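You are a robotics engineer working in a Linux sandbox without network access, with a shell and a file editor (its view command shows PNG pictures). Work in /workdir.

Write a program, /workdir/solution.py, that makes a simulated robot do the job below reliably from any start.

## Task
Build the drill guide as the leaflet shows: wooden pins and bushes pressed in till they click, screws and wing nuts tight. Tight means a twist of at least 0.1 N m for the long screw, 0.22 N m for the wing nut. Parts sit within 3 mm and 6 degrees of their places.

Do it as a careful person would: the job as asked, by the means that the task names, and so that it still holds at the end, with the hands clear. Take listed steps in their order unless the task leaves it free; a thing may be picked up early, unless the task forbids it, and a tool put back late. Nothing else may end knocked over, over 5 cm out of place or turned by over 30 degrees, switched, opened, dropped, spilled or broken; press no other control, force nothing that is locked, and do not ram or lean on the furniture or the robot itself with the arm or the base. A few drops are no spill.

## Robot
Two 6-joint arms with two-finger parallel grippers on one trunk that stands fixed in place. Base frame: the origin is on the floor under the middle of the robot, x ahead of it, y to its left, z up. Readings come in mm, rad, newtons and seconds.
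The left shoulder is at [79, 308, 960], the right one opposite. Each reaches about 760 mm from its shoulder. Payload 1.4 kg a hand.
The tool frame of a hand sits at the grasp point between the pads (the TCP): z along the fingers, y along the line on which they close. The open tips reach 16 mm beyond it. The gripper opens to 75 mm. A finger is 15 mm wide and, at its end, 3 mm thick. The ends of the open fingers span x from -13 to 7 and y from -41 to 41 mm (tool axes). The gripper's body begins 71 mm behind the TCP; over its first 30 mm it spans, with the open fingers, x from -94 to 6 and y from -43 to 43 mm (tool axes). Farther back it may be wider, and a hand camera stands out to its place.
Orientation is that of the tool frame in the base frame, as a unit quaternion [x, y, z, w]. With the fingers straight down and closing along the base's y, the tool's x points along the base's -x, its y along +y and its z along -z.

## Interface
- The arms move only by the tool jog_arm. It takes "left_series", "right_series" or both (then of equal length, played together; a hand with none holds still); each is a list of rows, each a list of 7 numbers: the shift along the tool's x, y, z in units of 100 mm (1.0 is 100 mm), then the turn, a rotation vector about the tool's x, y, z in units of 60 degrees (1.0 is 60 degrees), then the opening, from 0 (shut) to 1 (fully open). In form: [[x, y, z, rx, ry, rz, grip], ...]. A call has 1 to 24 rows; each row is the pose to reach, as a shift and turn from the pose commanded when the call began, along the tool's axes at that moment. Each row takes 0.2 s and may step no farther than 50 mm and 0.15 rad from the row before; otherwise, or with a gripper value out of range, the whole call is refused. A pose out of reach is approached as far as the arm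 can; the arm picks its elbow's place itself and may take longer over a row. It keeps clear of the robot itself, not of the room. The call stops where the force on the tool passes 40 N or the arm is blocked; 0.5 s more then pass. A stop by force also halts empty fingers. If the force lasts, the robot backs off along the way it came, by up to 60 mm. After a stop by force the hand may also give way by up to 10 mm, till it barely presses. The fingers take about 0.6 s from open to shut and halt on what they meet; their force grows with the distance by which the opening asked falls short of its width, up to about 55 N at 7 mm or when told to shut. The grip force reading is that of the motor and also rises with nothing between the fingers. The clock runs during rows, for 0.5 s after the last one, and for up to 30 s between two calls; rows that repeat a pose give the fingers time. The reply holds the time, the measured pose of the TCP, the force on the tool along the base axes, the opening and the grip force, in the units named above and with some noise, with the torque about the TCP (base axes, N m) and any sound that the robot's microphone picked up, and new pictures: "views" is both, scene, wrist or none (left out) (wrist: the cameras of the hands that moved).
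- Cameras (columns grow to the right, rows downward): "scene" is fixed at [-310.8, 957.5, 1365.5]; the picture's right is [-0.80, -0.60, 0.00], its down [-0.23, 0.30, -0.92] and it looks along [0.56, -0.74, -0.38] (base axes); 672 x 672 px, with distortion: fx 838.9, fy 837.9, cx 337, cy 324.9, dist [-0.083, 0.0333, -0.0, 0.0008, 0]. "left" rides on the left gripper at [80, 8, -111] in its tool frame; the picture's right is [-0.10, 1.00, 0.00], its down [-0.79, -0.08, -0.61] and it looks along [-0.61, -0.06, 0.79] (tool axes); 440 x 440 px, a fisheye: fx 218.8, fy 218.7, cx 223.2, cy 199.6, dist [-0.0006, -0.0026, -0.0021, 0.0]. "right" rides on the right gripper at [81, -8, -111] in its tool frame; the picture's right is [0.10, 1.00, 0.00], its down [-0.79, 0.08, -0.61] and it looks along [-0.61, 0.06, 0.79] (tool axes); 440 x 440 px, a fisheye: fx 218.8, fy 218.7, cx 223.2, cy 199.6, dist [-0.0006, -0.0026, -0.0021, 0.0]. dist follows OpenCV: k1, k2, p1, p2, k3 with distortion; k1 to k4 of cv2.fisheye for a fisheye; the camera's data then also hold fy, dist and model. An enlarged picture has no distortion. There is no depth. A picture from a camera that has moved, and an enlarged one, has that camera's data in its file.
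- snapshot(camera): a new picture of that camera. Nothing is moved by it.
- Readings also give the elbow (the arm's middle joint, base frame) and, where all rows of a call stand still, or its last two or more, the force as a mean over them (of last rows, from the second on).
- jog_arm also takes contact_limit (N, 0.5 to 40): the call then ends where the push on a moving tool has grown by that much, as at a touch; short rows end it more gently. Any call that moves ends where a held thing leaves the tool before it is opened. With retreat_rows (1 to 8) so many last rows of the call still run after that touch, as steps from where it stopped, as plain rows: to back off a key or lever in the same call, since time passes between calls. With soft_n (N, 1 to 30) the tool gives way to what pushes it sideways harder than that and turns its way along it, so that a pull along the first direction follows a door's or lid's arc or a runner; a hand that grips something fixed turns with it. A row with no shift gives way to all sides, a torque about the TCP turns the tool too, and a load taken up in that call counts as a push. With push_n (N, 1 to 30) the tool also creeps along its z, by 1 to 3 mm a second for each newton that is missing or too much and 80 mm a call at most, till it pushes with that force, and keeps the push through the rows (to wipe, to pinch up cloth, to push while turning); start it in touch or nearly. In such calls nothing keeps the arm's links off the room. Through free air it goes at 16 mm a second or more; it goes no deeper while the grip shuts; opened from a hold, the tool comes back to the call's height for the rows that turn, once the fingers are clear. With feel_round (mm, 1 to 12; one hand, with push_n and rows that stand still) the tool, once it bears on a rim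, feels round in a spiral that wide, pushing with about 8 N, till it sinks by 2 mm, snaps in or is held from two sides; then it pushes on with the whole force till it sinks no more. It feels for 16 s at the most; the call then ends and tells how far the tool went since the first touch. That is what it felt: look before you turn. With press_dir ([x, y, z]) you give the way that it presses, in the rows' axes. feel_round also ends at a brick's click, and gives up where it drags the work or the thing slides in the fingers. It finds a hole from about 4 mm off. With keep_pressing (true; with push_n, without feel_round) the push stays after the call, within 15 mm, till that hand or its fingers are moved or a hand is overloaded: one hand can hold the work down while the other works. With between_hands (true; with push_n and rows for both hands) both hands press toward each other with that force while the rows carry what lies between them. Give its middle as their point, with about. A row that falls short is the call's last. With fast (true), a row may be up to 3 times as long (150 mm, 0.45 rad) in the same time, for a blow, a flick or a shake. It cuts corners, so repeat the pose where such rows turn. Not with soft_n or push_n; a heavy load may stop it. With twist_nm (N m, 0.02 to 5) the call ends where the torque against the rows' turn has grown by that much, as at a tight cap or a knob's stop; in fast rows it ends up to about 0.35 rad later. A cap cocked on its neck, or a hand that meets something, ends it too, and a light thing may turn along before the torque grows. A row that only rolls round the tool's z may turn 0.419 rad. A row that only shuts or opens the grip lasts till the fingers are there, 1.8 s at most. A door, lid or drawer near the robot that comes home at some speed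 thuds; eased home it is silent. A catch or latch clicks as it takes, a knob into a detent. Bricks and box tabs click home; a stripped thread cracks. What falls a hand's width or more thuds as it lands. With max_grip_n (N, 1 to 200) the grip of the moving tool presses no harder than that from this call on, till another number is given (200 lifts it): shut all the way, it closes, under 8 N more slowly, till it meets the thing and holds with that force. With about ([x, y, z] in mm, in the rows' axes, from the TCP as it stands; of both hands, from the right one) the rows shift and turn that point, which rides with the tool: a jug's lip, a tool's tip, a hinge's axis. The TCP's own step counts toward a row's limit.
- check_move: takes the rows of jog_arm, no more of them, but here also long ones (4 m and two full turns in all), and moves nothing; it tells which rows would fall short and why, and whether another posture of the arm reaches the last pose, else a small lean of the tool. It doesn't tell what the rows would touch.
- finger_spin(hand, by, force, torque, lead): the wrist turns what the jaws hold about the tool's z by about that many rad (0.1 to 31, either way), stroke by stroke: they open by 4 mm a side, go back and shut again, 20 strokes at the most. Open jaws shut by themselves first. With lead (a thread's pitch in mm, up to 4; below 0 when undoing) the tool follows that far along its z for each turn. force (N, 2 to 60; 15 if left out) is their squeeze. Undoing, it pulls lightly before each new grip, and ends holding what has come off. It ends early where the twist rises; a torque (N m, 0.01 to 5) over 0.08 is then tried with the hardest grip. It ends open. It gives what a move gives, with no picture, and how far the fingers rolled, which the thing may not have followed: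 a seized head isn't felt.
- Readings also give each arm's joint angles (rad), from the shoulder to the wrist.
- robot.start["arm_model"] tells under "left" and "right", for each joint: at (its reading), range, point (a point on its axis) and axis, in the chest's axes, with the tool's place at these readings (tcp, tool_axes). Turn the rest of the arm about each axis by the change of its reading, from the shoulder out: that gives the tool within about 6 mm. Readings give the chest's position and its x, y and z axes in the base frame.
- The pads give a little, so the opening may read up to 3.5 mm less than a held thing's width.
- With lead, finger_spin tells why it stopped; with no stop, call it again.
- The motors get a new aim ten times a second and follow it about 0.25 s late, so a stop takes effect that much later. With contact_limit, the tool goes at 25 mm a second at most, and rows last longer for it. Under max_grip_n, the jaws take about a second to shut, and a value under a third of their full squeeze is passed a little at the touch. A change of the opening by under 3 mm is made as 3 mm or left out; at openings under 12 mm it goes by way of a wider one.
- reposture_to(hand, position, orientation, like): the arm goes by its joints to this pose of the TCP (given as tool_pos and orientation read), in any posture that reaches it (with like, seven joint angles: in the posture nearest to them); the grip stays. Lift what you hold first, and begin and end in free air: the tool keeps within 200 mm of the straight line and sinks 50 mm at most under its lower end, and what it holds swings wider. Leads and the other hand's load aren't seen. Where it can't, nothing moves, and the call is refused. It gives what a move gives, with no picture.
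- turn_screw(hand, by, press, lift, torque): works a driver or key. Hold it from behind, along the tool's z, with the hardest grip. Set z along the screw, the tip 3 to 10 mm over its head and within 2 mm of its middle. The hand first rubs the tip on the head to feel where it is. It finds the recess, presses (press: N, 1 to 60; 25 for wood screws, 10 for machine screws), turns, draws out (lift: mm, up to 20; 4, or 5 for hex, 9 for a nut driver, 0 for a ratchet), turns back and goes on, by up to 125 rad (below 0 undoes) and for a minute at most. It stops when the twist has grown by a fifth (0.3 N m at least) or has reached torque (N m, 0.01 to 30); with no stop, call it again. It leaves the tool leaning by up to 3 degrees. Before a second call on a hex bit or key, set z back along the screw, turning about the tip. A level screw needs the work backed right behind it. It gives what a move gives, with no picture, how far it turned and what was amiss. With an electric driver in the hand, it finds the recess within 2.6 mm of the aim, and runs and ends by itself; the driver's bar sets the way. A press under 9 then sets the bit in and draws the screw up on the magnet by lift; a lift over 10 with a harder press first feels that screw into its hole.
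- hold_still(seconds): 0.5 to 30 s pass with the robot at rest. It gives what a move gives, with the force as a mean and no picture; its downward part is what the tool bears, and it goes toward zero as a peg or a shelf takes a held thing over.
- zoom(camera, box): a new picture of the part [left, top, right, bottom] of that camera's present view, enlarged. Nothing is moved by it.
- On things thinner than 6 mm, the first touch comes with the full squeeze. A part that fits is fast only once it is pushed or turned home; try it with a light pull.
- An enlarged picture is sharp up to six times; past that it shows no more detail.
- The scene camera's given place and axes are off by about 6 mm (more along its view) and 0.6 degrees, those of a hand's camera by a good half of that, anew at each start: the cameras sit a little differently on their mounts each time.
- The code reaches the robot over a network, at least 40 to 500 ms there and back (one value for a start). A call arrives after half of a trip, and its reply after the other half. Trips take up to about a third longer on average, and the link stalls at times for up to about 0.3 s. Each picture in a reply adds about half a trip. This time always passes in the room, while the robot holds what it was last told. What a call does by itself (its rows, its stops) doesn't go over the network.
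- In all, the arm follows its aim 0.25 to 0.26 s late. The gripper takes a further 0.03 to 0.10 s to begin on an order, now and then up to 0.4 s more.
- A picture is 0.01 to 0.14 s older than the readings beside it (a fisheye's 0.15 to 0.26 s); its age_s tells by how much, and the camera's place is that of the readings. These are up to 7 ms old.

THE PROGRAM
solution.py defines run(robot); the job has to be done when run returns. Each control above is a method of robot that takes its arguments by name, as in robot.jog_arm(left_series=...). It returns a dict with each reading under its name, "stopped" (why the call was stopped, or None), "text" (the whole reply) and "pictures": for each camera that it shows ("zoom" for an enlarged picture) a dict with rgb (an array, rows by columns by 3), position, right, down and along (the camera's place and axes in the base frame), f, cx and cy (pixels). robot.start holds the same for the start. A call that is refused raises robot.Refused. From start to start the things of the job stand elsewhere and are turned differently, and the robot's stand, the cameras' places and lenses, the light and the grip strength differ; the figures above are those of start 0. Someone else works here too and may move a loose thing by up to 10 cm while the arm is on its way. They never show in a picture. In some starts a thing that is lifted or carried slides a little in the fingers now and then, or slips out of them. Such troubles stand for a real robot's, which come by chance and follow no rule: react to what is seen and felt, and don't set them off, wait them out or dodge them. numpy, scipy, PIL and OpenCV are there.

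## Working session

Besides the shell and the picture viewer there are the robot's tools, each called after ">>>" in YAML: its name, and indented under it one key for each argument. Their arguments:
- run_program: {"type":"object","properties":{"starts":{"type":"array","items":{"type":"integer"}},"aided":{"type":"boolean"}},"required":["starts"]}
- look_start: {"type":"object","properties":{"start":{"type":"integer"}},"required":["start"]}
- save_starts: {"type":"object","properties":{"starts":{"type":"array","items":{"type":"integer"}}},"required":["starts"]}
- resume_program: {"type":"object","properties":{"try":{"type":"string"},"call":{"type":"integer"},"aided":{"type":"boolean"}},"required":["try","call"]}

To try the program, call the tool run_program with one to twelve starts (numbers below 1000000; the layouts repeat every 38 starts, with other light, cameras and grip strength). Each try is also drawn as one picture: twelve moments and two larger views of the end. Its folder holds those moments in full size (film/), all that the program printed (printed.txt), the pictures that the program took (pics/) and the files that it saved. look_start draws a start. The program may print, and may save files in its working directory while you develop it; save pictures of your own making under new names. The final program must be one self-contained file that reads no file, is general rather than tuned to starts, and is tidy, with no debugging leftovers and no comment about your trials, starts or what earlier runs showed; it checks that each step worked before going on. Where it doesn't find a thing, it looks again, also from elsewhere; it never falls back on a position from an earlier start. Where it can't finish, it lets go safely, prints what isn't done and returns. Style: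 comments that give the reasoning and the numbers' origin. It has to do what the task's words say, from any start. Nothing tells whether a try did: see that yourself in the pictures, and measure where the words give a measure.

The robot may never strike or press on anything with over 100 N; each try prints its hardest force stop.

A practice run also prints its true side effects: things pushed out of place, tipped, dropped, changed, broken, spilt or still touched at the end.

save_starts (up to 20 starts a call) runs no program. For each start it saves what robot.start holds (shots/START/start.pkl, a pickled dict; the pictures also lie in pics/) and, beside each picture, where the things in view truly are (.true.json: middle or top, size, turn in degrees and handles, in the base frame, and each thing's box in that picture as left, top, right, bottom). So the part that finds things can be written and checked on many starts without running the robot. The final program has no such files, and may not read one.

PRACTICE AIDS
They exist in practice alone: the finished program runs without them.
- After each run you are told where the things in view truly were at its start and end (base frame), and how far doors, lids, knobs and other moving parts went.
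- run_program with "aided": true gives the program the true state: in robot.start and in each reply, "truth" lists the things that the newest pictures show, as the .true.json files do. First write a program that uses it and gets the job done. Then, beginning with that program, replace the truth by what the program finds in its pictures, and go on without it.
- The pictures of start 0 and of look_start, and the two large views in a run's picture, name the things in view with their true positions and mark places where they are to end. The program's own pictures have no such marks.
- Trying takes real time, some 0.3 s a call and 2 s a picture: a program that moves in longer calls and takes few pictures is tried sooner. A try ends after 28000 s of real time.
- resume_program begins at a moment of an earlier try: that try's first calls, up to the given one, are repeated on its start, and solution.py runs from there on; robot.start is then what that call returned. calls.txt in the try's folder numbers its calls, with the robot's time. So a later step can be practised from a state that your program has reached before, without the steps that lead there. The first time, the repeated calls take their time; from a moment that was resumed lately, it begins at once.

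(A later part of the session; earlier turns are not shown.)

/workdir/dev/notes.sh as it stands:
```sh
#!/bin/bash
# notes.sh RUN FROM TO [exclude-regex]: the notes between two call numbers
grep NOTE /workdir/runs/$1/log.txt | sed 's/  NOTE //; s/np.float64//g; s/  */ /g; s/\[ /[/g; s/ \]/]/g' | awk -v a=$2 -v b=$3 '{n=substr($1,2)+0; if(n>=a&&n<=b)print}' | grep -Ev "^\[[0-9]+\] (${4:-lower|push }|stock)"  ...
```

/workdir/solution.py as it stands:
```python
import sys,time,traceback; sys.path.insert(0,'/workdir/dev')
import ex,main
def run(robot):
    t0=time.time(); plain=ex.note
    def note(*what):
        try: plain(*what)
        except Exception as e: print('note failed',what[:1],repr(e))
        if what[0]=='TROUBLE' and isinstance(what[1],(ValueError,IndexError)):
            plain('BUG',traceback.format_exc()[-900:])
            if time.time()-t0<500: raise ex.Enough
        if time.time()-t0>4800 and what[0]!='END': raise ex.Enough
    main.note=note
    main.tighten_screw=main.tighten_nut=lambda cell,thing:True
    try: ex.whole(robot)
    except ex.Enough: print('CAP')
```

```bash
cd /workdir && W=150 dev/notes.sh 085_start36 0 250 'lower|push |stock|candidate|work|in hand' | head -50; grep "stock" runs/085_start36/log.txt | sed 's/np.float64//g' | cut -c1-900; sed -n 745,778p runs/085_start36/log.txt | cut -c1-170
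```

```text
[93] calibrated [-46.6 -50.3 -4.8] [-56.6 -51.8 -0.4] [(0.76), (0.63), (0.66)]
[95] look stop block 0.88 [0.5 0. 0.] 0.00 -0.00 #0
[103] grip 35.40 36 [-0.2 0.1 0.6] [-0.2 0.6 0.1]
[115] look stop block 0.85 [-0.3 0.2 0.] 0.15 -0.00 #2
[119] look blue bush 0.93 [-2.5 -1.1 -0.9] 0.00 0.00 #3
[121] look blue bush 0.93 [0.2 0.1 0.] 0.00 0.00 #4
[131] grip 16.50 18.00 [-0.6 0.6 0.2] [0.5 0.2 0.2]
[143] look blue bush 0.94 [1.2 -0.3 0.] 0.00 0.00 #6
[147] look blue bush 0.89 [-0.6 1.1 0.] 0.03 0.08 #7
[156] grip 16.50 18.00 [0.2 -0.2 0.3] [-0.2 -0. 0.4]
[169] look blue bush 0.90 [2.2 0.2 0.] 0.00 0.06 #9
[172] look screw 0.75 [-2.5 -3.6 0.4] 84.63 -0.70 #10
[184] floor 0.11 1.83
[185] grip 3.20 6 [0.2 -0.5 3.1] [-0.1 0.7 0.1]
[202] look screw 0.87 [1.5 0.4 0.6] 84.44 -1.28 #12
[204] look plate 0.83 [-0.1 1. 0.6] -0.12 #13
[213] grip 49.70 50 [-0.9 -0. 0.4] [-0.1 0.1 0.4]
[227] look plate 0.79 [0.7 0.3 0.6] -0.01 #15
[229] look fence 0.67 [1.2 -1.3 -0.2] -0.38 #16
[236] grip 29.40 30 [0.8 0.3 1.2] [0. 0.2 0.1]
[249] look fence 0.73 [1.1 -0. -0.1] 179.82 #18
[249] plan pin [525. 246. 764.] 0 [(12.5, 'l', 45, True), (24.0, 'l', 21, False), (37.5, 'l', -36, False)]
  NOTE [93] stock -1 [('plate', 385.0, -112.0, 748.0, 0), ('board', 570.0, -113.0, 768.0, 0), ('fence', 455.0, -112.0, 752.0, 0), ('pin', 525.0, 246.0, 764.0, 0), ('pin', 525.0, 288.0, 764.0, 0), ('washer', 475.0, -362.0, 753.0, 0), ('washer', 475.0, -422.0, 753.0, 0), ('stop block', 376.0, -277.0, 752.0, 0), ('stop block', 408.0, -530.0, 752.0, 0), ('blue bush', 467.0, 111.0, 753.0, 19), ('blue bush', 370.0, 238.0, 753.0, 0), ('blue bush', 590.0, 253.0, 753.0, 0), ('blue bush', 397.0, 93.0, 753.0, 0), ('red bush', 570.0, 147.0, 753.0, 0), ('red bush', 531.0, 335.0, 753.0, 0), ('red bush', 464.0, 351.0, 738.0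, 72), ('index pin', 378.0, 351.0, 751.0, 0), ('wing nut', 519.0, -482.0, 750.0, 90), ('wing nut', 615.0, -451.0, 750.0, 90), ('screw', 402.0, 130.0, 746.0, 87), ('screw', 588.0, 97.0, 747.0, 84)] t=170 cpu=69
  NOTE [461] high pin 0.91 [-0.2 -0.1  4.9] #67
462 jog_arm r n=9 [-82.4, -2.2, 60.8, -2.1, -27.3, -3.4, 24.0] {} -> t=769.3 p=[656.1, -13.8, 826.7] F=[1.7, 1.3, 1.8] T=[0.01, 0.03, -0.07] w=23.5/0.0 {"right joints all
463 zoom r
  NOTE [463] work pin 0.88 [-2.2 -3.7  0. ] -0.14 #68
  NOTE [463] high pin 0.81 [ 0.1 -0.1  4.4] #69
464 jog_arm r n=3 [0.0, 0.0, 0.0, 0.0, 0.0, 0.0, 0.0] {} -> t=771.0 p=[654.8, -14.1, 823.9] F=[1.9, 1.6, 0.1] T=[-0.03, 0.0, -0.02] w=0.0/42.9 {"right joints allow a turn
465 jog_arm r n=6 [9.2, -2.0, 4.2, -0.0, -0.0, 0.0, 0.0] {} -> t=772.8 p=[654.6, -17.3, 816.4] F=[1.7, 0.6, -0.6] T=[-0.01, 0.02, -0.02] w=0.0/43.5 {"right joints allow a
466 jog_arm r n=3 [1.0, -1.2, -1.2, 0.2, 0.4, 0.1, 0.0] {} -> t=774.0 p=[653.8, -19.3, 815.0] F=[-3.6, -1.4, 0.1] T=[0.02, -0.01, -0.04] w=0.0/43.2 {"right joints allow a
  NOTE [466] lower [-0.1 -0.2 -5.9] 0.00
467 jog_arm r n=2 [2.3, -0.0, 1.9, 0.0, 0.0, 0.0, 0.0] {} -> t=775.1 p=[653.6, -19.3, 813.5] F=[-1.9, -1.2, 0.8] T=[-0.01, 0.01, -0.01] w=0.0/43.0 {"right joints allow a 
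  NOTE [467] lower [ 0.1 -0.2 -4.4] 0.35
468 jog_arm r n=2 [2.2, -0.1, 2.0, 0.0, -0.0, 0.0, 0.0] {} -> t=776.1 p=[653.7, -18.6, 810.9] F=[-8.3, -4.2, 0.7] T=[0.02, -0.04, 0.02] w=0.0/42.8 {"right joints allow a 
  NOTE [468] lower [ 0.  -0.8 -1.8] 0.00
469 jog_arm r n=2 [2.4, -0.4, 1.8, 0.1, 0.1, 0.0, 0.0] {} -> t=777.3 p=[654.3, -19.4, 810.2] F=[-0.4, 0.6, 0.9] T=[-0.05, -0.02, -0.01] w=0.0/42.8 {"right joints allow a 
  NOTE [469] lower [-0.5 -0.  -1.1] 0.20
470 jog_arm r n=2 [2.4, 0.2, 1.7, -0.0, 0.1, 0.0, 0.0] {} -> t=778.3 p=[654.5, -19.2, 810.0] F=[2.1, 1.6, 1.4] T=[-0.06, 0.09, -0.05] w=0.0/43.3 {"right joints allow a tu
  NOTE [470] lower [-0.7 -0.2 -0.9] 0.70
471 jog_arm r n=2 [2.5, 0.2, 1.6, -0.0, 0.1, 0.0, 0.0] {} -> t=779.4 p=[654.7, -19.1, 809.7] F=[-4.8, -2.6, 2.4] T=[0.0, -0.07, -0.03] w=0.0/43.2 {"right joints allow a t
  NOTE [471] lower [-0.9 -0.3 -0.6] 1.70
472 jog_arm r n=2 [2.6, 0.2, 1.5, -0.0, 0.2, 0.0, 0.0] {} -> t=780.4 p=[654.5, -19.0, 809.6] F=[-4.5, -1.8, 2.9] T=[-0.04, -0.01, 0.0] w=0.0/42.6 {"right joints allow a t
  NOTE [472] lower [-0.7 -0.4 -0.5] 2.20
473 jog_arm r n=2 [8.5, 0.6, 1.5, -0.1, 1.3, 0.1, 0.0] {} -> t=781.4 p=[654.2, -18.6, 809.3] F=[-6.6, -2.6, 3.7] T=[0.05, -0.04, -0.02] w=0.0/43.4 {"right joints allow a 
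  NOTE [473] lower [-0.4 -0.8 -0.2] 3.00
  NOTE [473] push [0.4 0.8 0.2] 3.00
474 jog_arm r n=2 [48.4, 3.3, 6.8, -0.5, 7.5, 0.5, 0.0] {} -> t=782.4 p=[653.4, -18.6, 808.3] F=[4.5, 1.7, 7.2] T=[0.02, 0.04, 0.05] w=0.0/43.5 {"right joints allow a tur
  NOTE [474] push [-0.4  0.8 -0.8] 6.50
475 jog_arm r n=2 [47.0, 3.1, 8.1, -0.5, 7.5, 0.5, 0.0] {} -> t=783.5 p=[651.9, -18.6, 806.4] F=[1.7, -0.2, 10.8] T=[0.06, -0.06, 0.04] w=0.0/42.8 {"right joints allow a 
  NOTE [475] push [-1.8  0.8 -2.7] 10.10
476 jog_arm r n=2 [45.3, 2.9, 9.3, -0.5, 7.4, 0.5, 0.0] {} -> t=784.5 p=[651.0, -21.0, 803.9] F=[-3.1, -1.1, 15.7] T=[0.09, -0.16, 0.02] w=0.0/43.1 {"right joints allow a
  NOTE [476] push [-2.6 -1.5 -5.2] 15.00
477 jog_arm r n=2 [43.5, 2.7, 10.4, -0.5, 7.3, 0.4, 0.0] {} -> t=785.6 p=[647.5, -19.9, 800.0] F=[-5.8, -2.3, 20.9] T=[0.22, -0.37, 0.0] w=0.0/42.8 {"right joints allow a
  NOTE [477] push [-6.1 -0.4 -9.1] 20.20
478 jog_arm r n=2 [41.7, 2.5, 11.3, -0.5, 7.2, 0.4, 0.0] {} -> t=787.0 p=[634.4, -26.4, 775.3] F=[-0.6, 0.2, -0.2] T=[0.02, -0.04, 0.01] w=0.0/0.1 {'stopped': 'stopped in
  NOTE [478] HEARD snap
```

```bash
cd /workdir && W=150 dev/notes.sh 085_start31 0 700 'lower|push |stock|candidate|in hand' | head -150
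```

```text
[94] calibrated [-42.5 -47.4 -1.7] [-64.7 -49.7 -1.4] [(0.74), (0.61), (0.68)]
[96] look red bush 0.95 [1.2 2.9 -0.7] 0.39 0.00 #0
[98] look red bush 0.95 [1.8 -1.7 -0.] 0.39 -0.00 #1
[107] grip 16.50 18.00 [0.9 0. 1.3] [0. 0.4 0.1]
[120] look red bush 0.97 [0.3 0.5 0.] 0.21 -0.00 #3
[123] look index pin 0.89 [-0.6 2.1 0.] 0.00 -0.00 #4
[134] grip 18.60 20 [-0.1 0.3 0.6] [0. 0.2 1.]
[148] look index pin 0.86 [-0.3 0.3 -0.] 0.02 -0.00 #6
[153] look screw 0.56 [0.3 -0.1 0.1] 86.75 0.00 #7
[160] floor 1.12 0.47
[161] grip 3.20 6 [0.2 0.2 1.] [0.1 -1. -0.2]
[176] look screw 0.64 [-1.3 -0.1 -0.2] 86.13 -0.00 #9
[178] look screw 0.71 [-0.1 1.3 -1.6] 85.58 -0.01 #10
[186] floor 1.02 0.15
[190] grip 3.40 6 [-0.4 -1.5 0.9] [-0.2 3.1 0.2]
[203] look screw 0.53 [14.1 0.6 11.1] 41.82 0.00 #12
[208] look board 0.68 [7.2 -74.9 -0.4] 3.14 #13
[219] look board 0.53 [7.2 -10.4 0.2] 2.89 #14
[224] look index pin 0.85 [-0.2 -1.4 -0.] 0.00 0.00 #15
[231] grip 18.60 20 [0.7 -0.5 0.2] [-0.3 0.1 0.9]
[244] look index pin 0.85 [0.2 0.6 -0.] 0.00 0.00 #17
[247] look screw 0.75 [-0.3 0.9 0.4] 85.10 -0.00 #18
[256] floor 1.03 0.80
[257] grip 3.20 6 [1.3 0.4 1.1] [0.1 0.6 -0.1]
[273] look screw 0.77 [-4.9 -5.8 0.6] 84.25 -0.00 #20
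[275] look screw 0.67 [-16.2 -3.5 8.] 86.51 -0.44 #21
[280] look board 0.65 [-8. 7.1 -0.9] 3.38 #22
[285] pulled [-22.2 12.6 0.] [1.7 -1.4 -3.8] 6.90 [3.4, -3.6, 0.8]
[289] look board 0.63 [1.3 -0.4 -0.5] 5.65 #23
[293] look screw 0.75 [0.4 1.1 -0.2] 84.90 -0.00 #24
[299] floor 0.91 0.97
[300] grip 3.40 6 [1.6 -0.1 1.6] [-1.6 -1.5 0.2]
[314] look screw 0.71 [0.3 0.2 -0.2] 84.88 -0.00 #26
[316] look board 0.84 [0.1 0.1 1.4] 5.87 #27
[322] pulled [-19.6 9.3 0.] [-0.7 -7.9 -1.7] 6.90 [1.1, -4.0, -1.6]
[326] look board 0.86 [0.4 -0.3 -0.4] 2.02 #28
[328] look screw 0.72 [-0. -0.4 -0.1] 85.04 -0.00 #29
[338] floor 1.07 0.89
[339] grip 3.40 6 [1.5 -0.6 1.4] [0. 1.4 -0.2]
[354] look screw 0.78 [-0.8 0.5 0.] 84.98 -0.00 #31
[357] look plate 0.91 [-0.9 0.6 -0.1] 175.79 #32
[365] floor 0.60 0.20
[367] grip 49.80 50 [0.1 0. 1.2] [0. 0.7 0.2]
[382] look plate 0.87 [0.2 -0.4 -0.1] -0.27 #34
[384] look screw 0.72 [-0.3 -1.1 0.] 84.87 -0.00 #35
[394] floor 1.06 0.95
[395] grip 3.40 6 [2.3 0.7 1.5] [-0.5 0. -0.1]
[410] look screw 0.73 [1.3 1.5 -0.3] 85.60 -0.00 #37
[413] look fence 0.67 [0.7 1.1 -0.4] -0.10 #38
[422] grip 29.60 30 [0.1 1.2 0.3] [-0. -0.4 -0.1]
[424] TROUBLE the fence has slipped out of the fingers
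[440] seek 0.60 [-0.6 -0.2 0.4] 2.15 #39
[440] slab guesses [(array([453., -113., 752.]), 0, (0.61)), (array([452., -113., 754.]), 1, (0.58)), (array([452., -113., 752.]), 1, (0.61)), (array(
[442] look fence 0.84 [-0.5 0.8 0.1] -0.35 #40
[444] look screw 0.64 [-0.3 -1.4 0.3] 84.87 -0.00 #41
[451] floor 1.19 0.91
[452] grip 3.40 6 [1.7 -0. 1.2] [-0.4 0.3 0.1]
[466] look screw 0.70 [-3.5 -5. 0.3] 84.91 -0.00 #43
[470] look board 0.69 [-2.6 0.3 -0.7] 1.73 #44
[476] pulled [-6.5 3.8 0.] [0. -1.4 -2.9] 6.90 [3.2, -2.1, -2.5]
[480] look board 0.65 [0.4 0.2 -0.2] 3.21 #45
[483] look plate 0.67 [-1.5 -1.7 -1.2] -0.49 #46
[493] grip 49.80 50 [1.1 -0.6 1.4] [0.2 -0. -0.]
[506] look plate 0.71 [0.5 -1.4 -0.3] 3.23 #48
[511] look fence 0.70 [0. 1.1 -0.3] -0.35 #49
[511] look plate 0.81 [1.6 2.7 -0.2] 3.66 #50
[524] grip 29.60 30 [0.5 0.5 0.7] [-0.1 -0.3 0.1]
[536] look fence 0.87 [0.3 0.8 -0.1] -0.12 #52
[536] look plate 0.91 [1.2 -0.9 0.4] 3.16 #53
[541] look board 0.69 [-0.8 -0.5 -0.6] 3.07 #54
[541] look plate 0.82 [-2.4 -0.5 -0.5] 3.08 #55
[547] pulled [-34.2 20.3 0.] [-0.9 -2.5 -2.3] 6.90 [1.6, -2.4, -3.1]
[552] look board 0.66 [-0.3 -0.8 -0.2] 8.90 #56
[552] look plate 0.85 [-3.9 0.6 0.2] 10.10 #57
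[552] plan pin [525. 246. 764.] 0 [(9.3, 'l', 42, True), (5.9, 'l', 21, False)]
[554] look pin 0.43 [-0.9 1.6 0.] 0.00 -0.00 #58
[562] grip 8.80 10 [-0.8 -0.3 -0.2] [1.5 0.6 0.7]
[574] plan pin [415.9 -127.1 764.] 0 [(3.1, 'r', 33, True)]
[579] look pin 0.94 [0.3 1.1 -0.] 0.00 -0.00 #60
[585] grip 8.60 10 [-0.2 0.7 0.7] [-0.2 -0.1 -0.1]
[590] work pin 0.52 [4. 5.5 0.] 9.64 #62
[591] seek 0.54 [-85.1 -3.5 0.1] 10.79 #63
[591] work pin 0.54 [0. -0. 0.] 10.80 #64
[591] TROUBLE the board has moved
[605] plan pin [591.8 -377.5 764.] 0 [(1.4, 'r', 33, True)]
[607] look pin 0.86 [-1.3 1.6 -0.] 0.00 -0.02 #66
[613] grip 8.80 10 [-0.9 -0.1 -0.] [-0.5 0.2 0.1]
[617] work pin 0.37 [9.2 -6.7 0.] 8.86 #68
[618] seek 0.63 [81.2 -2.3 -0.1] 9.11 #69
[618] work pin 0.81 [-0.1 -0.2 0.] 9.02 #70
[618] TROUBLE the board has moved
[629] plan pin [414.5 -250.9 764.] 0 [(3.3, 'r', 33, True), (5.5, 'r', 15, False)]
[631] look pin 0.91 [0.3 0.4 -0.] 0.00 0.01 #72
[637] grip 8.60 10 [0.2 0.5 0.4] [0.3 -0.7 0.7]
[642] work pin 0.54 [2.7 4.9 0.] 9.43 #74
[643] seek 0.56 [-87.7 31.1 -0.1] 9.16 #75
[643] work pin 0.56 [0. -0. 0.] 9.16 #76
[643] TROUBLE the board has moved
[655] plan pin [574.3 -347.5 764.1] 3 [(0.4, 'r', 27, True)]
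[657] look pin 0.52 [18.5 4.4 -0.1] 0.00 0.00 #78
[657] plan pin [592.8 -343.1 764.] 0 [(1.5, 'r', 33, True)]
[659] look pin 0.51 [4.4 1.9 -0.] 0.00 0.12 #79
[668] grip 6.10 10 [0.9 0.4 1.4] [-0. 0.3 0.3]
[672] work pin 0.33 [5.4 7.5 0.] 8.80 #81
[673] seek 0.64 [85.1 -36.3 0.] 8.99 #82
[673] work pin 0.83 [-0.2 -0.2 0.] 9.02 #83
[673] TROUBLE the board has moved
[688] plan pin [420.7 -251.8 764.1] 1 [(3.4, 'r', 33, True), (5.5, 'r', 15, False)]
[694] look pin 0.32 [-6.3 -0.1 -0.1] 0.00 -0.00 #85
[694] TROUBLE the pin is not where it was seen
```

View /workdir/runs/085_start36/film.png

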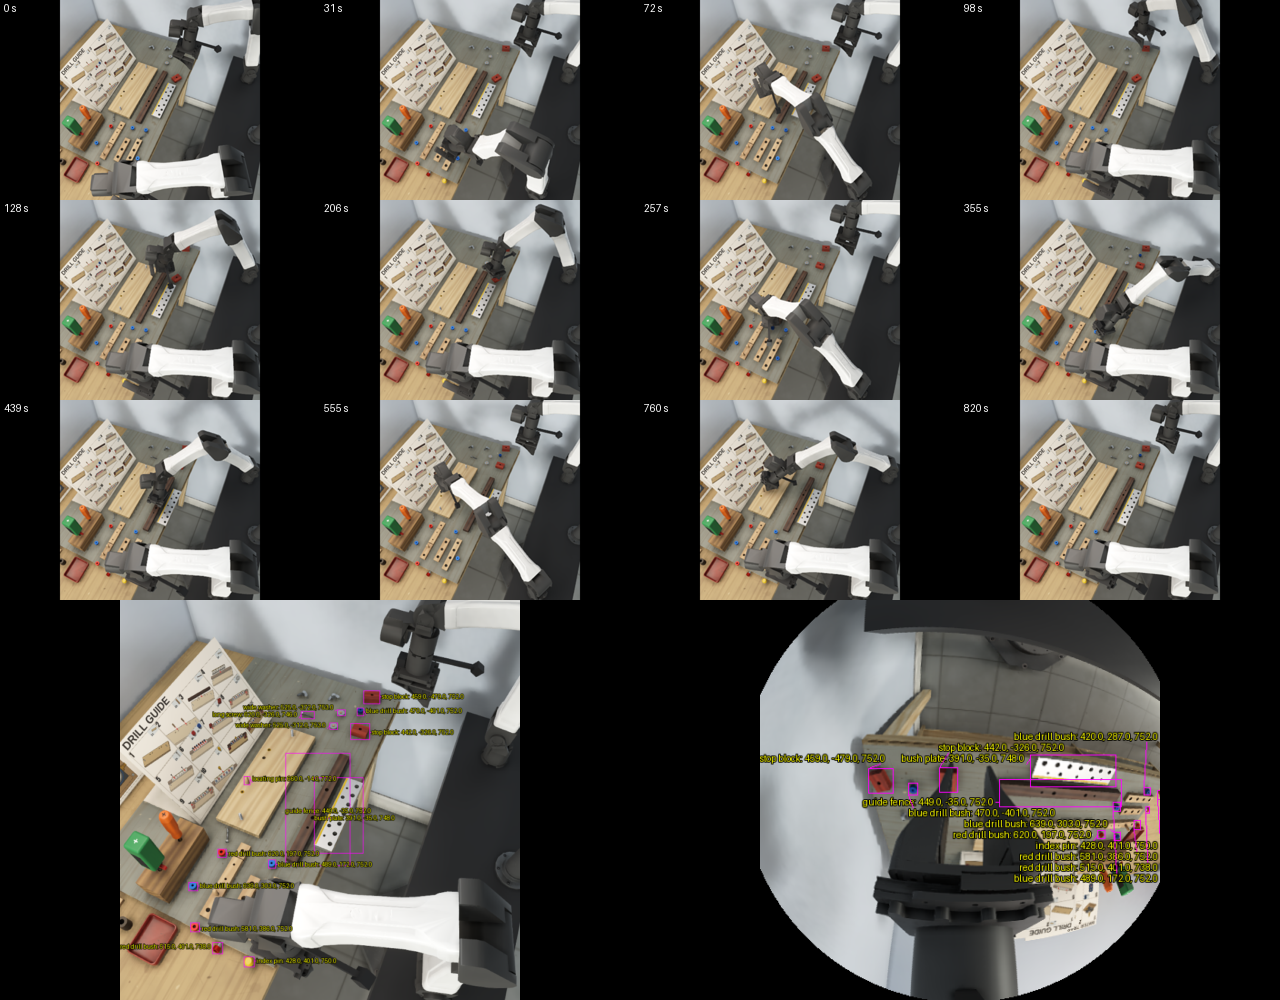

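```bash
cd /workdir && wc -l src/* && cat build.py && cat dev/pack.py
```

```text
   199 src/10_geometry.py
    70 src/20_bench.py
   307 src/30_arm.py
   200 src/40_views.py
   155 src/45_fit.py
   227 src/50_cell.py
   231 src/55_survey.py
   220 src/60_parts.py
   205 src/65_grasps.py
   212 src/70_handling.py
   339 src/75_seating.py
   125 src/78_turning.py
   180 src/80_staging.py
   160 src/85_board.py
   131 src/88_search.py
   136 src/90_job.py
  3097 total
import glob,sys
src=''.join(open(f).read() for f in sorted(glob.glob('/workdir/src/[0-9]*.py')))
open('/workdir/dev/main.py','w').write(src.rstrip()+'\n')
"""solution.py for practice: the program with its notes, in one file"""
import sys
cap=int(sys.argv[1])
ex=open('/workdir/dev/ex.py').read().replace("sys.path.insert(0,'/workdir/dev')","pass")
rec=open('/workdir/dev/rec.py').read()
parts=[('main',open('/workdir/dev/main.py').read()),('rec',rec),('dbg',open('/workdir/dev/dbg.py').read()),('ex',ex)]
out="import sys,types,time\nPARTS=%r\n"%parts+'''for name,text in PARTS:
    m=types.ModuleType(name); sys.modules[name]=m; exec(compile(text,name+'.py','exec'),m.__dict__)
import ex,main
def run(robot):
    t0=time.time(); plain=ex.note
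    def note(*what):
        try: plain(*what)
        except Exception as e: print('note failed',what[:1],repr(e))
        if time.time()-t0>%d and what[0]!='END': raise ex.Enough
    main.note=note
    try: ex.whole(robot)
    except ex.Enough: print('CAP')
'''%cap
open('/workdir/solution.py','w').write(out)
```

```bash
cd /workdir && cat src/75_seating*
```

```text
# ======================================================================================
# Setting a part into its seat
# ======================================================================================

class Seat:
    """Where a part belongs, in the board's frame.

    travel: how far it goes down after it has met the rim of its hole, or the top of its peg.
    caught: from that depth on it cannot tip out any more. early: how much sooner than at the
    bottom the hand may let go. push: the force (N) with which it is set in.
    """

    def __init__(self, kind, position, travel, caught, early, push=6):
        self.kind, self.local, self.travel, self.caught, self.early = kind, pose(position), travel, caught, early
        self.push, self.depth = push, travel - early + 2
        self.entered = 3.5 if kind in SLABS + ("screw",) else 1.3  # a shallower touch is beside the hole
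        self.past_rims = 14.5 if kind == "screw" else caught  # a screw meets the fence 12 mm down

    def mouth(self, cell):
        """The middle of the hole's rim, or of the peg's top."""
        return place(cell.board.pose @ self.local, self.travel * Z)

    def poses(self, cell):
        """All poses in which the part is right."""
        T = cell.board.pose @ self.local
        return T @ SPINS if self.kind in ROUND or self.kind == "wing nut" else np.array(flips(self.kind, T))

    def places(self, cell, thing):
        return Places(cell, thing, self.poses(cell), early=self.early,
                      measure=turning_strain if self.kind == "wing nut" else fine_strain)


# The leaflet's steps 2 to 10, in its order.
SEATS = ([Seat("pin", (40, y, 9), 12, 5, 2, 14) for y in (48, -48)]
         + [Seat("fence", (40, 0, 21), 32, 11, 1, 8), Seat("plate", (30, 0, 41), 12, 8, 1, 9)]
         + [Seat("screw", (40, y, 15), 38, 8, 24) for y in (80, -80)]
         + [Seat("red bush" if i % 2 else "blue bush", (17, 96 - 32 * i, 42), 11, 5, 0) for i in range(7)]
         + [Seat("stop block", (-0.4, y, 21), 29, 14, 1) for y in (155, -155)]
         + [Seat("washer", (0, y, 41), 9, 3, 4.5) for y in (155, -155)]
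         + [Seat("wing nut", (0, y, 43), 7, 1.5, 3) for y in (155, -155)]
         + [Seat("index pin", (41, 0, 42), 11, 4, 2)])
ON_PLATE = ("screw", "blue bush", "red bush", "index pin")


def fit_work(cell, seat, views, reach):
    """Fits what a seat is part of; the whole work is moved with it. Returns how well the pictures bear that out.

    Only what is fast and rigid with the seat is fitted; all else just hides things.
    Its height is left as it is: the arm knows that better than a picture's scale tells it.
    """
    board, arm, point = cell.board, views[0].arm, seat.mouth(cell)
    rigid = ("plate", *ON_PLATE) if seat.kind in ON_PLATE else ("board", "pin", "fence", "washer")
    members = [thing for thing in cell.things if thing.kind in rigid and (thing.fast or thing is board)]
    solid = Solid.joined([(thing.solid, inverse(board.pose) @ thing.pose) for thing in members])
    solid.middle = place(inverse(board.pose), point)
    if arm.held:
        arm.held.pose = views[0].tool @ arm.hold
    cover = [(thing.solid, thing.pose) for thing in cell.things if thing not in members
             and np.linalg.norm(thing.middle - point) < thing.solid.radius + 90]
    T = search(solid, [board.pose], views, view_grid(views[-1], point, reach, reach / 8, 0), cover, most=200)[0]
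    T, support = fit(solid, T, views, freedom((3 * X, 3 * Y), (0.012 * Z,)), max(reach / 4, 0.8), cover)
    note("work", seat.kind, (views[-1], solid, T), support, place(T, solid.middle) - point, np.degrees(heading(T[:3, 0])))
    if support > SURE_SLAB:
        cell.move(board, T)
    return support


def sight_work(cell, seat, views, reach=7.0):
    """Updates the work's pose from pictures of a seat. Where they leave doubt, a wide picture decides."""
    before = seat.mouth(cell)
    if fit_work(cell, seat, views, reach) < 0.7:
        views = [views[0].arm.snapshot(), views[-1]]
        seek_work(cell, views[:1])
        if fit_work(cell, seat, views, 5) < SURE_SLAB:
            raise Lost(cell.board, "does not show where it was seen")
    if np.linalg.norm(seat.mouth(cell) - before) > 18:
        raise Trouble("the board has moved")


class Setting:
    """A held part on its way into its seat, where it is to lie in the pose `target`."""

    SPOTS = grid(5.5, 0.4)

    def __init__(self, cell, arm, seat, target):
        self.cell, self.arm, self.seat, self.thing = cell, arm, seat, arm.held
        self.board = cell.board
        self.local = inverse(self.board.pose) @ target
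        self.touch = 2.2 + WEIGHTS.get(seat.kind, 0)  # N
        self.felt = np.zeros(3)  # by so much a touch has shown the pictures to be off
        self.tried = np.zeros((0, 3))  # where, beside the hole as it is seen, the part has come down
        self.support = 0.0  # with which the part last showed in the fingers
        self.lead = 0.5 * unit((target[:3, 3] - arm.base()) * (1, 1, 0))  # how far from its aim it lands

    def entry(self):
        """The part's pose where it meets the rim of its hole, or the top of its peg."""
        return shifted(self.board.pose @ self.local, self.seat.travel * Z)

    def mouth(self):
        """The tool's pose for that."""
        return shifted(self.entry() @ inverse(self.arm.hold), self.felt)

    def likeliest_spot(self):
        """The hole is within some 1.5 mm of where it is seen, and mostly takes a part that lands within 1 mm."""
        def near(points, spread=1.0):
            return np.exp(-0.5 * ((self.SPOTS[:, None] - points) ** 2).sum(-1) / spread ** 2)

        # A screw is seen end on, where a tilt does not show: its tip may be some mm off, towards the fingers' heels.
        # A slab's long sides do not show how it is held along its length.
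        offsets = {"screw": (0, 0, 2.5, 4.5), "fence": (0, 0, 2.5, -2.5), "plate": (0, 0, 2.5, -2.5)}.get(self.thing.kind, 0)
        offsets = np.outer(offsets, unit(self.mouth()[:3, 0] * (1, 1, 0)))
        belief = near(offsets, 1.5).sum(1) * (1 - 0.8 * near(self.tried)).prod(1)
        return self.SPOTS[(near(self.SPOTS) @ belief).argmax()]

    def picture(self):
        return self.arm.close_up(place(self.arm.pose() @ self.arm.hold, self.thing.solid.corners), 16)

    def first_look(self, offset):
        self.cell.travel(self.arm, shifted(self.mouth(), offset))
        views = [self.arm.snapshot()] + ([] if self.thing.kind in SLABS else [self.picture()])
        self.support = look_in_hand(self.arm, views[-1])
        sight_work(self.cell, self.seat, views)

    def feel_level(self):
        """Sets the part down beside its seat, to learn where along the camera's ray it is held.

        One camera cannot tell a part that is lower from one that is nearer; a touch can.
        """
        arm, obstacles = self.arm, self.cell.obstacles()
        # Only across the ray is the part's place sure enough for it to miss the hole.
        across = unit(np.cross((self.entry() - self.mouth() @ arm.eye())[:3, 3], Z))
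        aside = max(6 * across, -6 * across, key=lambda v: obstacles.around(arm, shifted(self.mouth(), v), arm.width()))
        self.first_look(14 * Z + aside)
        beside = shifted(self.mouth(), aside)
        arm.follow(arm.line(shifted(beside, 6 * Z), 6))
        arm.trim(shifted(beside, 6 * Z), 1.5, 5)
        depth = lower(arm, beside, 10, self.touch)
        note("felt", depth, arm.bearing() - arm.free)
        if depth < -7:
            raise Lost(self.thing, "touches sooner than it could as it was taken")
        self.take_up(depth)

    def take_up(self, depth):
        """Allows for a touch that has come so much lower than it should."""
        ray = (self.entry() - self.mouth() @ self.arm.eye())[:3, 3]
        self.felt = self.felt - ray / ray[2] * depth
        self.tried = self.tried + ray / ray[2] * depth * (1, 1, 0)

    def try_mouth(self, spot):
        """Comes down on the seat from just above. Returns where it lands, and how deep it goes at a light touch.

        Returns no place where the last touch has shifted the part in the fingers.
        """
        arm = self.arm
        if self.thing.kind in SLABS:
            # A slab would hide the pins, so it is looked at on their near side.
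            self.first_look(12 * Z - 42 * self.board.pose[:3, 0])
            arm.follow(arm.line(shifted(self.mouth(), 8 * Z), 8))
        else:
            for lift in (4, 0):
                hold = arm.hold
                arm.follow([shifted(arm.pose(), lift * Z), shifted(self.mouth(), 4 * Z)])
                view = self.picture()
                if look_in_hand(arm, view, afresh=False) < 0.65 * self.support:
                    return None, 0
                if gap(hold, arm.hold)[1] < 0.03:  # else it has swung in the fingers, and is set upright again
                    break
            sight_work(self.cell, self.seat, [view], 3.5)
        aim = shifted(self.mouth(), spot - self.lead)
        arm.trim(shifted(aim, 4 * Z), 0.7, 5, 3)
        depth = lower(arm, aim, self.seat.depth, self.touch)
        landed = (arm.pose() - self.mouth())[:3, 3] * (1, 1, 0)
        note("hop", (arm.pose() - self.mouth())[:3, 3], depth, spot, self.lead)
        self.tried = np.vstack([self.tried, landed])
        self.lead = np.clip(self.lead + 0.6 * (landed - spot), -2.5, 2.5)
        return shifted(self.mouth(), landed), depth

    def catch_thread(self):
        """Turns a nut on the stud's end under a light push, then tries it with a light pull."""
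        arm, start, obstacles = self.arm, self.arm.pose(), self.cell.obstacles()
        stroke = [swung(start, (start @ arm.hold)[:3, 3], -Z * np.radians(STEP * i)) for i in range(24)]
        stroke[1:] = itertools.takewhile(lambda T: arm.slack(T) > 0.05 and obstacles.around(arm, T, 40) > 0, stroke[1:])
        arm.send([arm.aim_for(T, push=3) for T in stroke], twist_nm=0.4)
        end = arm.pose()
        # 9 mm pull with about 3 N. Friction may hold a free nut back at first, but not all the way to 14 mm.
        for heights, most in (((3, 6, 9), 2.3), ((12, 14), 4.5)):
            arm.follow([shifted(end, height * Z) for height in heights])
            note("caught", len(stroke), (end - start)[:3, 3], (arm.pose() - end)[:3, 3], arm.bearing() - arm.free)
            if arm.pose()[2, 3] < end[2, 3] + most:
                arm.follow([end])
                return True
        arm.follow([shifted(T, 9 * Z) for T in stroke[::-1]])
        return False

    def pass_fence(self, hole):
        """A stop block has only 1 mm to spare beside the fence. From its top it is lifted, drawn back and turned a little."""
        arm = self.arm
        for yaw in np.radians((0, 2, -2, 4, -4)):
            goal = shifted(swung(hole, (hole @ arm.hold)[:3, 3], yaw * Z), -2 * self.board.pose[:3, 0])
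            arm.follow([shifted(goal, -4 * Z)])
            depth = lower(arm, goal, self.seat.caught + 2, self.touch + 1, touching=True)
            note("fence", yaw, depth, (arm.pose() - self.mouth())[:3, 3])
            if depth > self.seat.caught:
                break
        return shifted(arm.pose(), depth * Z), depth

    def rock_down(self, hole):
        """A slab has to meet two pins at once, and these may lean: it is rocked on their chamfers, ever harder."""
        for harder in np.arange(1, 4) * min(1 + len(self.tried), 4):
            self.arm.wiggle(5, 7, 9, swing=0.09)
            depth = lower(self.arm, hole, self.seat.depth, self.touch + harder, touching=True)
            note("rocked", harder, depth, (self.arm.pose() - hole)[:3, 3], np.degrees(turn_vector(self.arm.pose() @ inverse(hole))))
            if depth > self.seat.caught:
                break
        return depth

    def push_in(self, hole):
        """Returns how deep a push gets the part: not at all if it skids off. The push alone bends the arm aside by 4 mm."""
        depth = lower(self.arm, hole, self.seat.depth, self.seat.push, touching=True)
        note("pushed", (self.arm.pose() - hole)[:3, 3], depth)
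        return depth if np.hypot(*(self.arm.pose() - hole)[:2, 3]) < 8 else 0

    def set_in(self):
        """Returns whether the part has gone in so far that it cannot tip out.

        The arm is too soft to slide a part to its hole (it sticks, then jumps), so each try
        comes from above.
        """
        seat = self.seat
        if seat.kind not in SLABS:
            self.feel_level()
        for attempt in range(6):
            hole, depth = self.try_mouth(self.likeliest_spot() if attempt else np.zeros(3))
            if hole is None:
                break
            if seat.kind == "wing nut":
                if self.catch_thread():
                    return True
                continue
            if seat.kind == "stop block" and 6 < depth < seat.caught:
                hole, depth = self.pass_fence(hole)
            if seat.kind in SLABS and depth < seat.caught:
                # It has come down on the pins, which tells what feel_level tells of the others.
                self.take_up(0.6 * np.clip(depth, -4, 4))
                depth = self.rock_down(hole)
            if depth > seat.entered:
                depth = self.push_in(hole)
            if seat.entered < depth < seat.past_rims:
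                self.arm.wiggle(5, 9)
                depth = self.push_in(hole)
            if depth > seat.caught:
                return True
            if seat.kind in SLABS:  # of every four landings, two are turned by a degree, one to each side
                self.arm.relax()
                self.local = self.local @ flat_pose(0, 0, 0, np.radians((1, 0, 1, -2)[len(self.tried) % 4]))
        self.arm.rise(12)
        return False


def reach_for(cell, point, tip, opening, *without, onward=0 * Z):
    """The arm, and its pose, that most easily puts a point of the tool on a point of the bench and moves on from there."""
    obstacles, best = cell.obstacles(*without), (np.inf, None, None)
    axes = [hand_axes(yaw, lean) for yaw in range(-120, 121, 15) for lean in range(-15, 61, 5)]
    tools = np.array([pose(point - R @ tip, R) for R in axes])
    for arm in cell.arms:
        costs = (strain(arm, tools) + strain(arm, pose(onward) @ tools)) / 2
        for i in np.argsort(costs)[:60]:
            if costs[i] < best[0]:
                best = min(best, (costs[i] + cramp(obstacles, arm, tools[i], opening), arm, tools[i]), key=lambda b: b[0])
    if best[1] is None:
        raise NoWay(f"no hand gets at the place {point.round()}")
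    return best[1:]


def measure(cell, arm, thing):
    """Updates the pose of a part in its seat. Returns how high (mm) it stands, or None where it does not show."""
    board, seat, solid = cell.board, thing.seat, thing.solid
    local = inverse(board.pose) @ nearest_alike(thing.kind, board.pose @ seat.local, thing.pose)
    shown = place(board.pose @ local, solid.corners) + Z * seat.travel * (thing.kind == "screw")
    view = arm.snapshot() if thing.kind in SLABS else arm.close_up(shown, 16)
    sight_work(cell, seat, [view])
    home, cover = board.pose @ local, neighbours(cell, thing, thing.middle)
    guesses = [home @ flat_pose(0, 0, 0, yaw) for yaw in np.radians(np.arange(-90, 90, 7.5) if thing.kind == "wing nut" else [0])]
    guesses = search(solid, guesses, [view], np.outer(np.arange(-2, seat.travel + 1, 0.4), Z), cover, keep=1, most=200)
    if thing.kind == "screw" and not thing.fast:  # stuck on the fence's rim, it leans as far as the plate's hole lets it
        leaning = [swung(shifted(home, 26 * Z), seat.mouth(cell) - 6 * Z, tilt) for tilt in grid(0.04, 0.035)]
        guesses += search(solid, leaning, [view], np.outer(np.arange(-8, 4, 0.4), Z), cover, keep=1, most=200)
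    free = freedom((3 * Z, 0.3 * X, 0.3 * Y), (0.02 * X, 0.02 * Y, 0.05 * Z))
    T, support = max((fit(solid, guess, [view], free, 1, cover, pivot=seat.mouth(cell)) for guess in guesses), key=lambda result: result[1])
    if support < SURE_SLAB and thing.kind in ("screw", "stop block"):  # these may be stuck askew or beside their place
        guesses = [shifted(home, height * Z) for height in np.arange(6, seat.travel, 3)]
        guesses = search(solid, guesses, [view], grid(10, 0.8), cover, most=200)
        fits = [fit(solid, guess, [view], freedom(2 * np.eye(3), 0.05 * np.eye(3)), 1.5, cover) for guess in guesses]
        T, support = max([(T, support + 0.1)] + fits, key=lambda result: result[1])
        support -= 0.1
    note("high", thing.kind, (view, solid, T), support, (T - home)[:3, 3])
    if support < 0.42:
        return None
    thing.pose = T
    return (T - home)[2, 3]


def height_of(cell, arm, thing):
    height = measure(cell, arm, thing)
    if height is None:
        raise Trouble(f"the {thing.kind} does not show in its seat")
    return height


def press(cell, thing, force):
    """Presses on a part's top with the fingertips, till it clicks or bears `force`. Returns its height then."""
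    # The tips stand either side of a bush's bore and of a stud.
    opening, tip = {"blue bush": 9, "red bush": 9, "stop block": 14, "washer": 14}.get(thing.kind, 0), TIP

    def top():
        return place(thing.pose, thing.solid.high[2] * Z)

    arm, T = reach_for(cell, top(), tip, opening, thing)
    cell.travel(arm, shifted(T, 12 * Z), 24)
    height_of(cell, arm, thing)
    arm.grip(opening)
    T = shifted(T, top() - place(T, tip))
    arm.follow(arm.line(shifted(T, 3 * Z), 4))
    arm.trim(shifted(T, 3 * Z), 1.0, 5)
    lower(arm, T, 8, 2.2)
    arm.heard = ""
    for _ in range(16):
        load = arm.bearing() - arm.free
        note("push", (arm.pose() - T)[:3, 3], load)
        # The robot stops a push at 40 N, but a quarter of a second late: a last quick step gets past that.
        step = force + 1.5 - load if load > 28 else min(4, force + 1.5 - load)
        if "snap" in arm.heard or load > force or arm.nudge(push=step, rows=2, wait=0):
            break
    arm.follow([blend(arm.pose(), shifted(T, 12 * Z), share) for share in (0.3, 0.6, 1)])
    arm.grip(24)
    thing.clicked = "snap" in arm.heard
    return height_of(cell, arm, thing)
```

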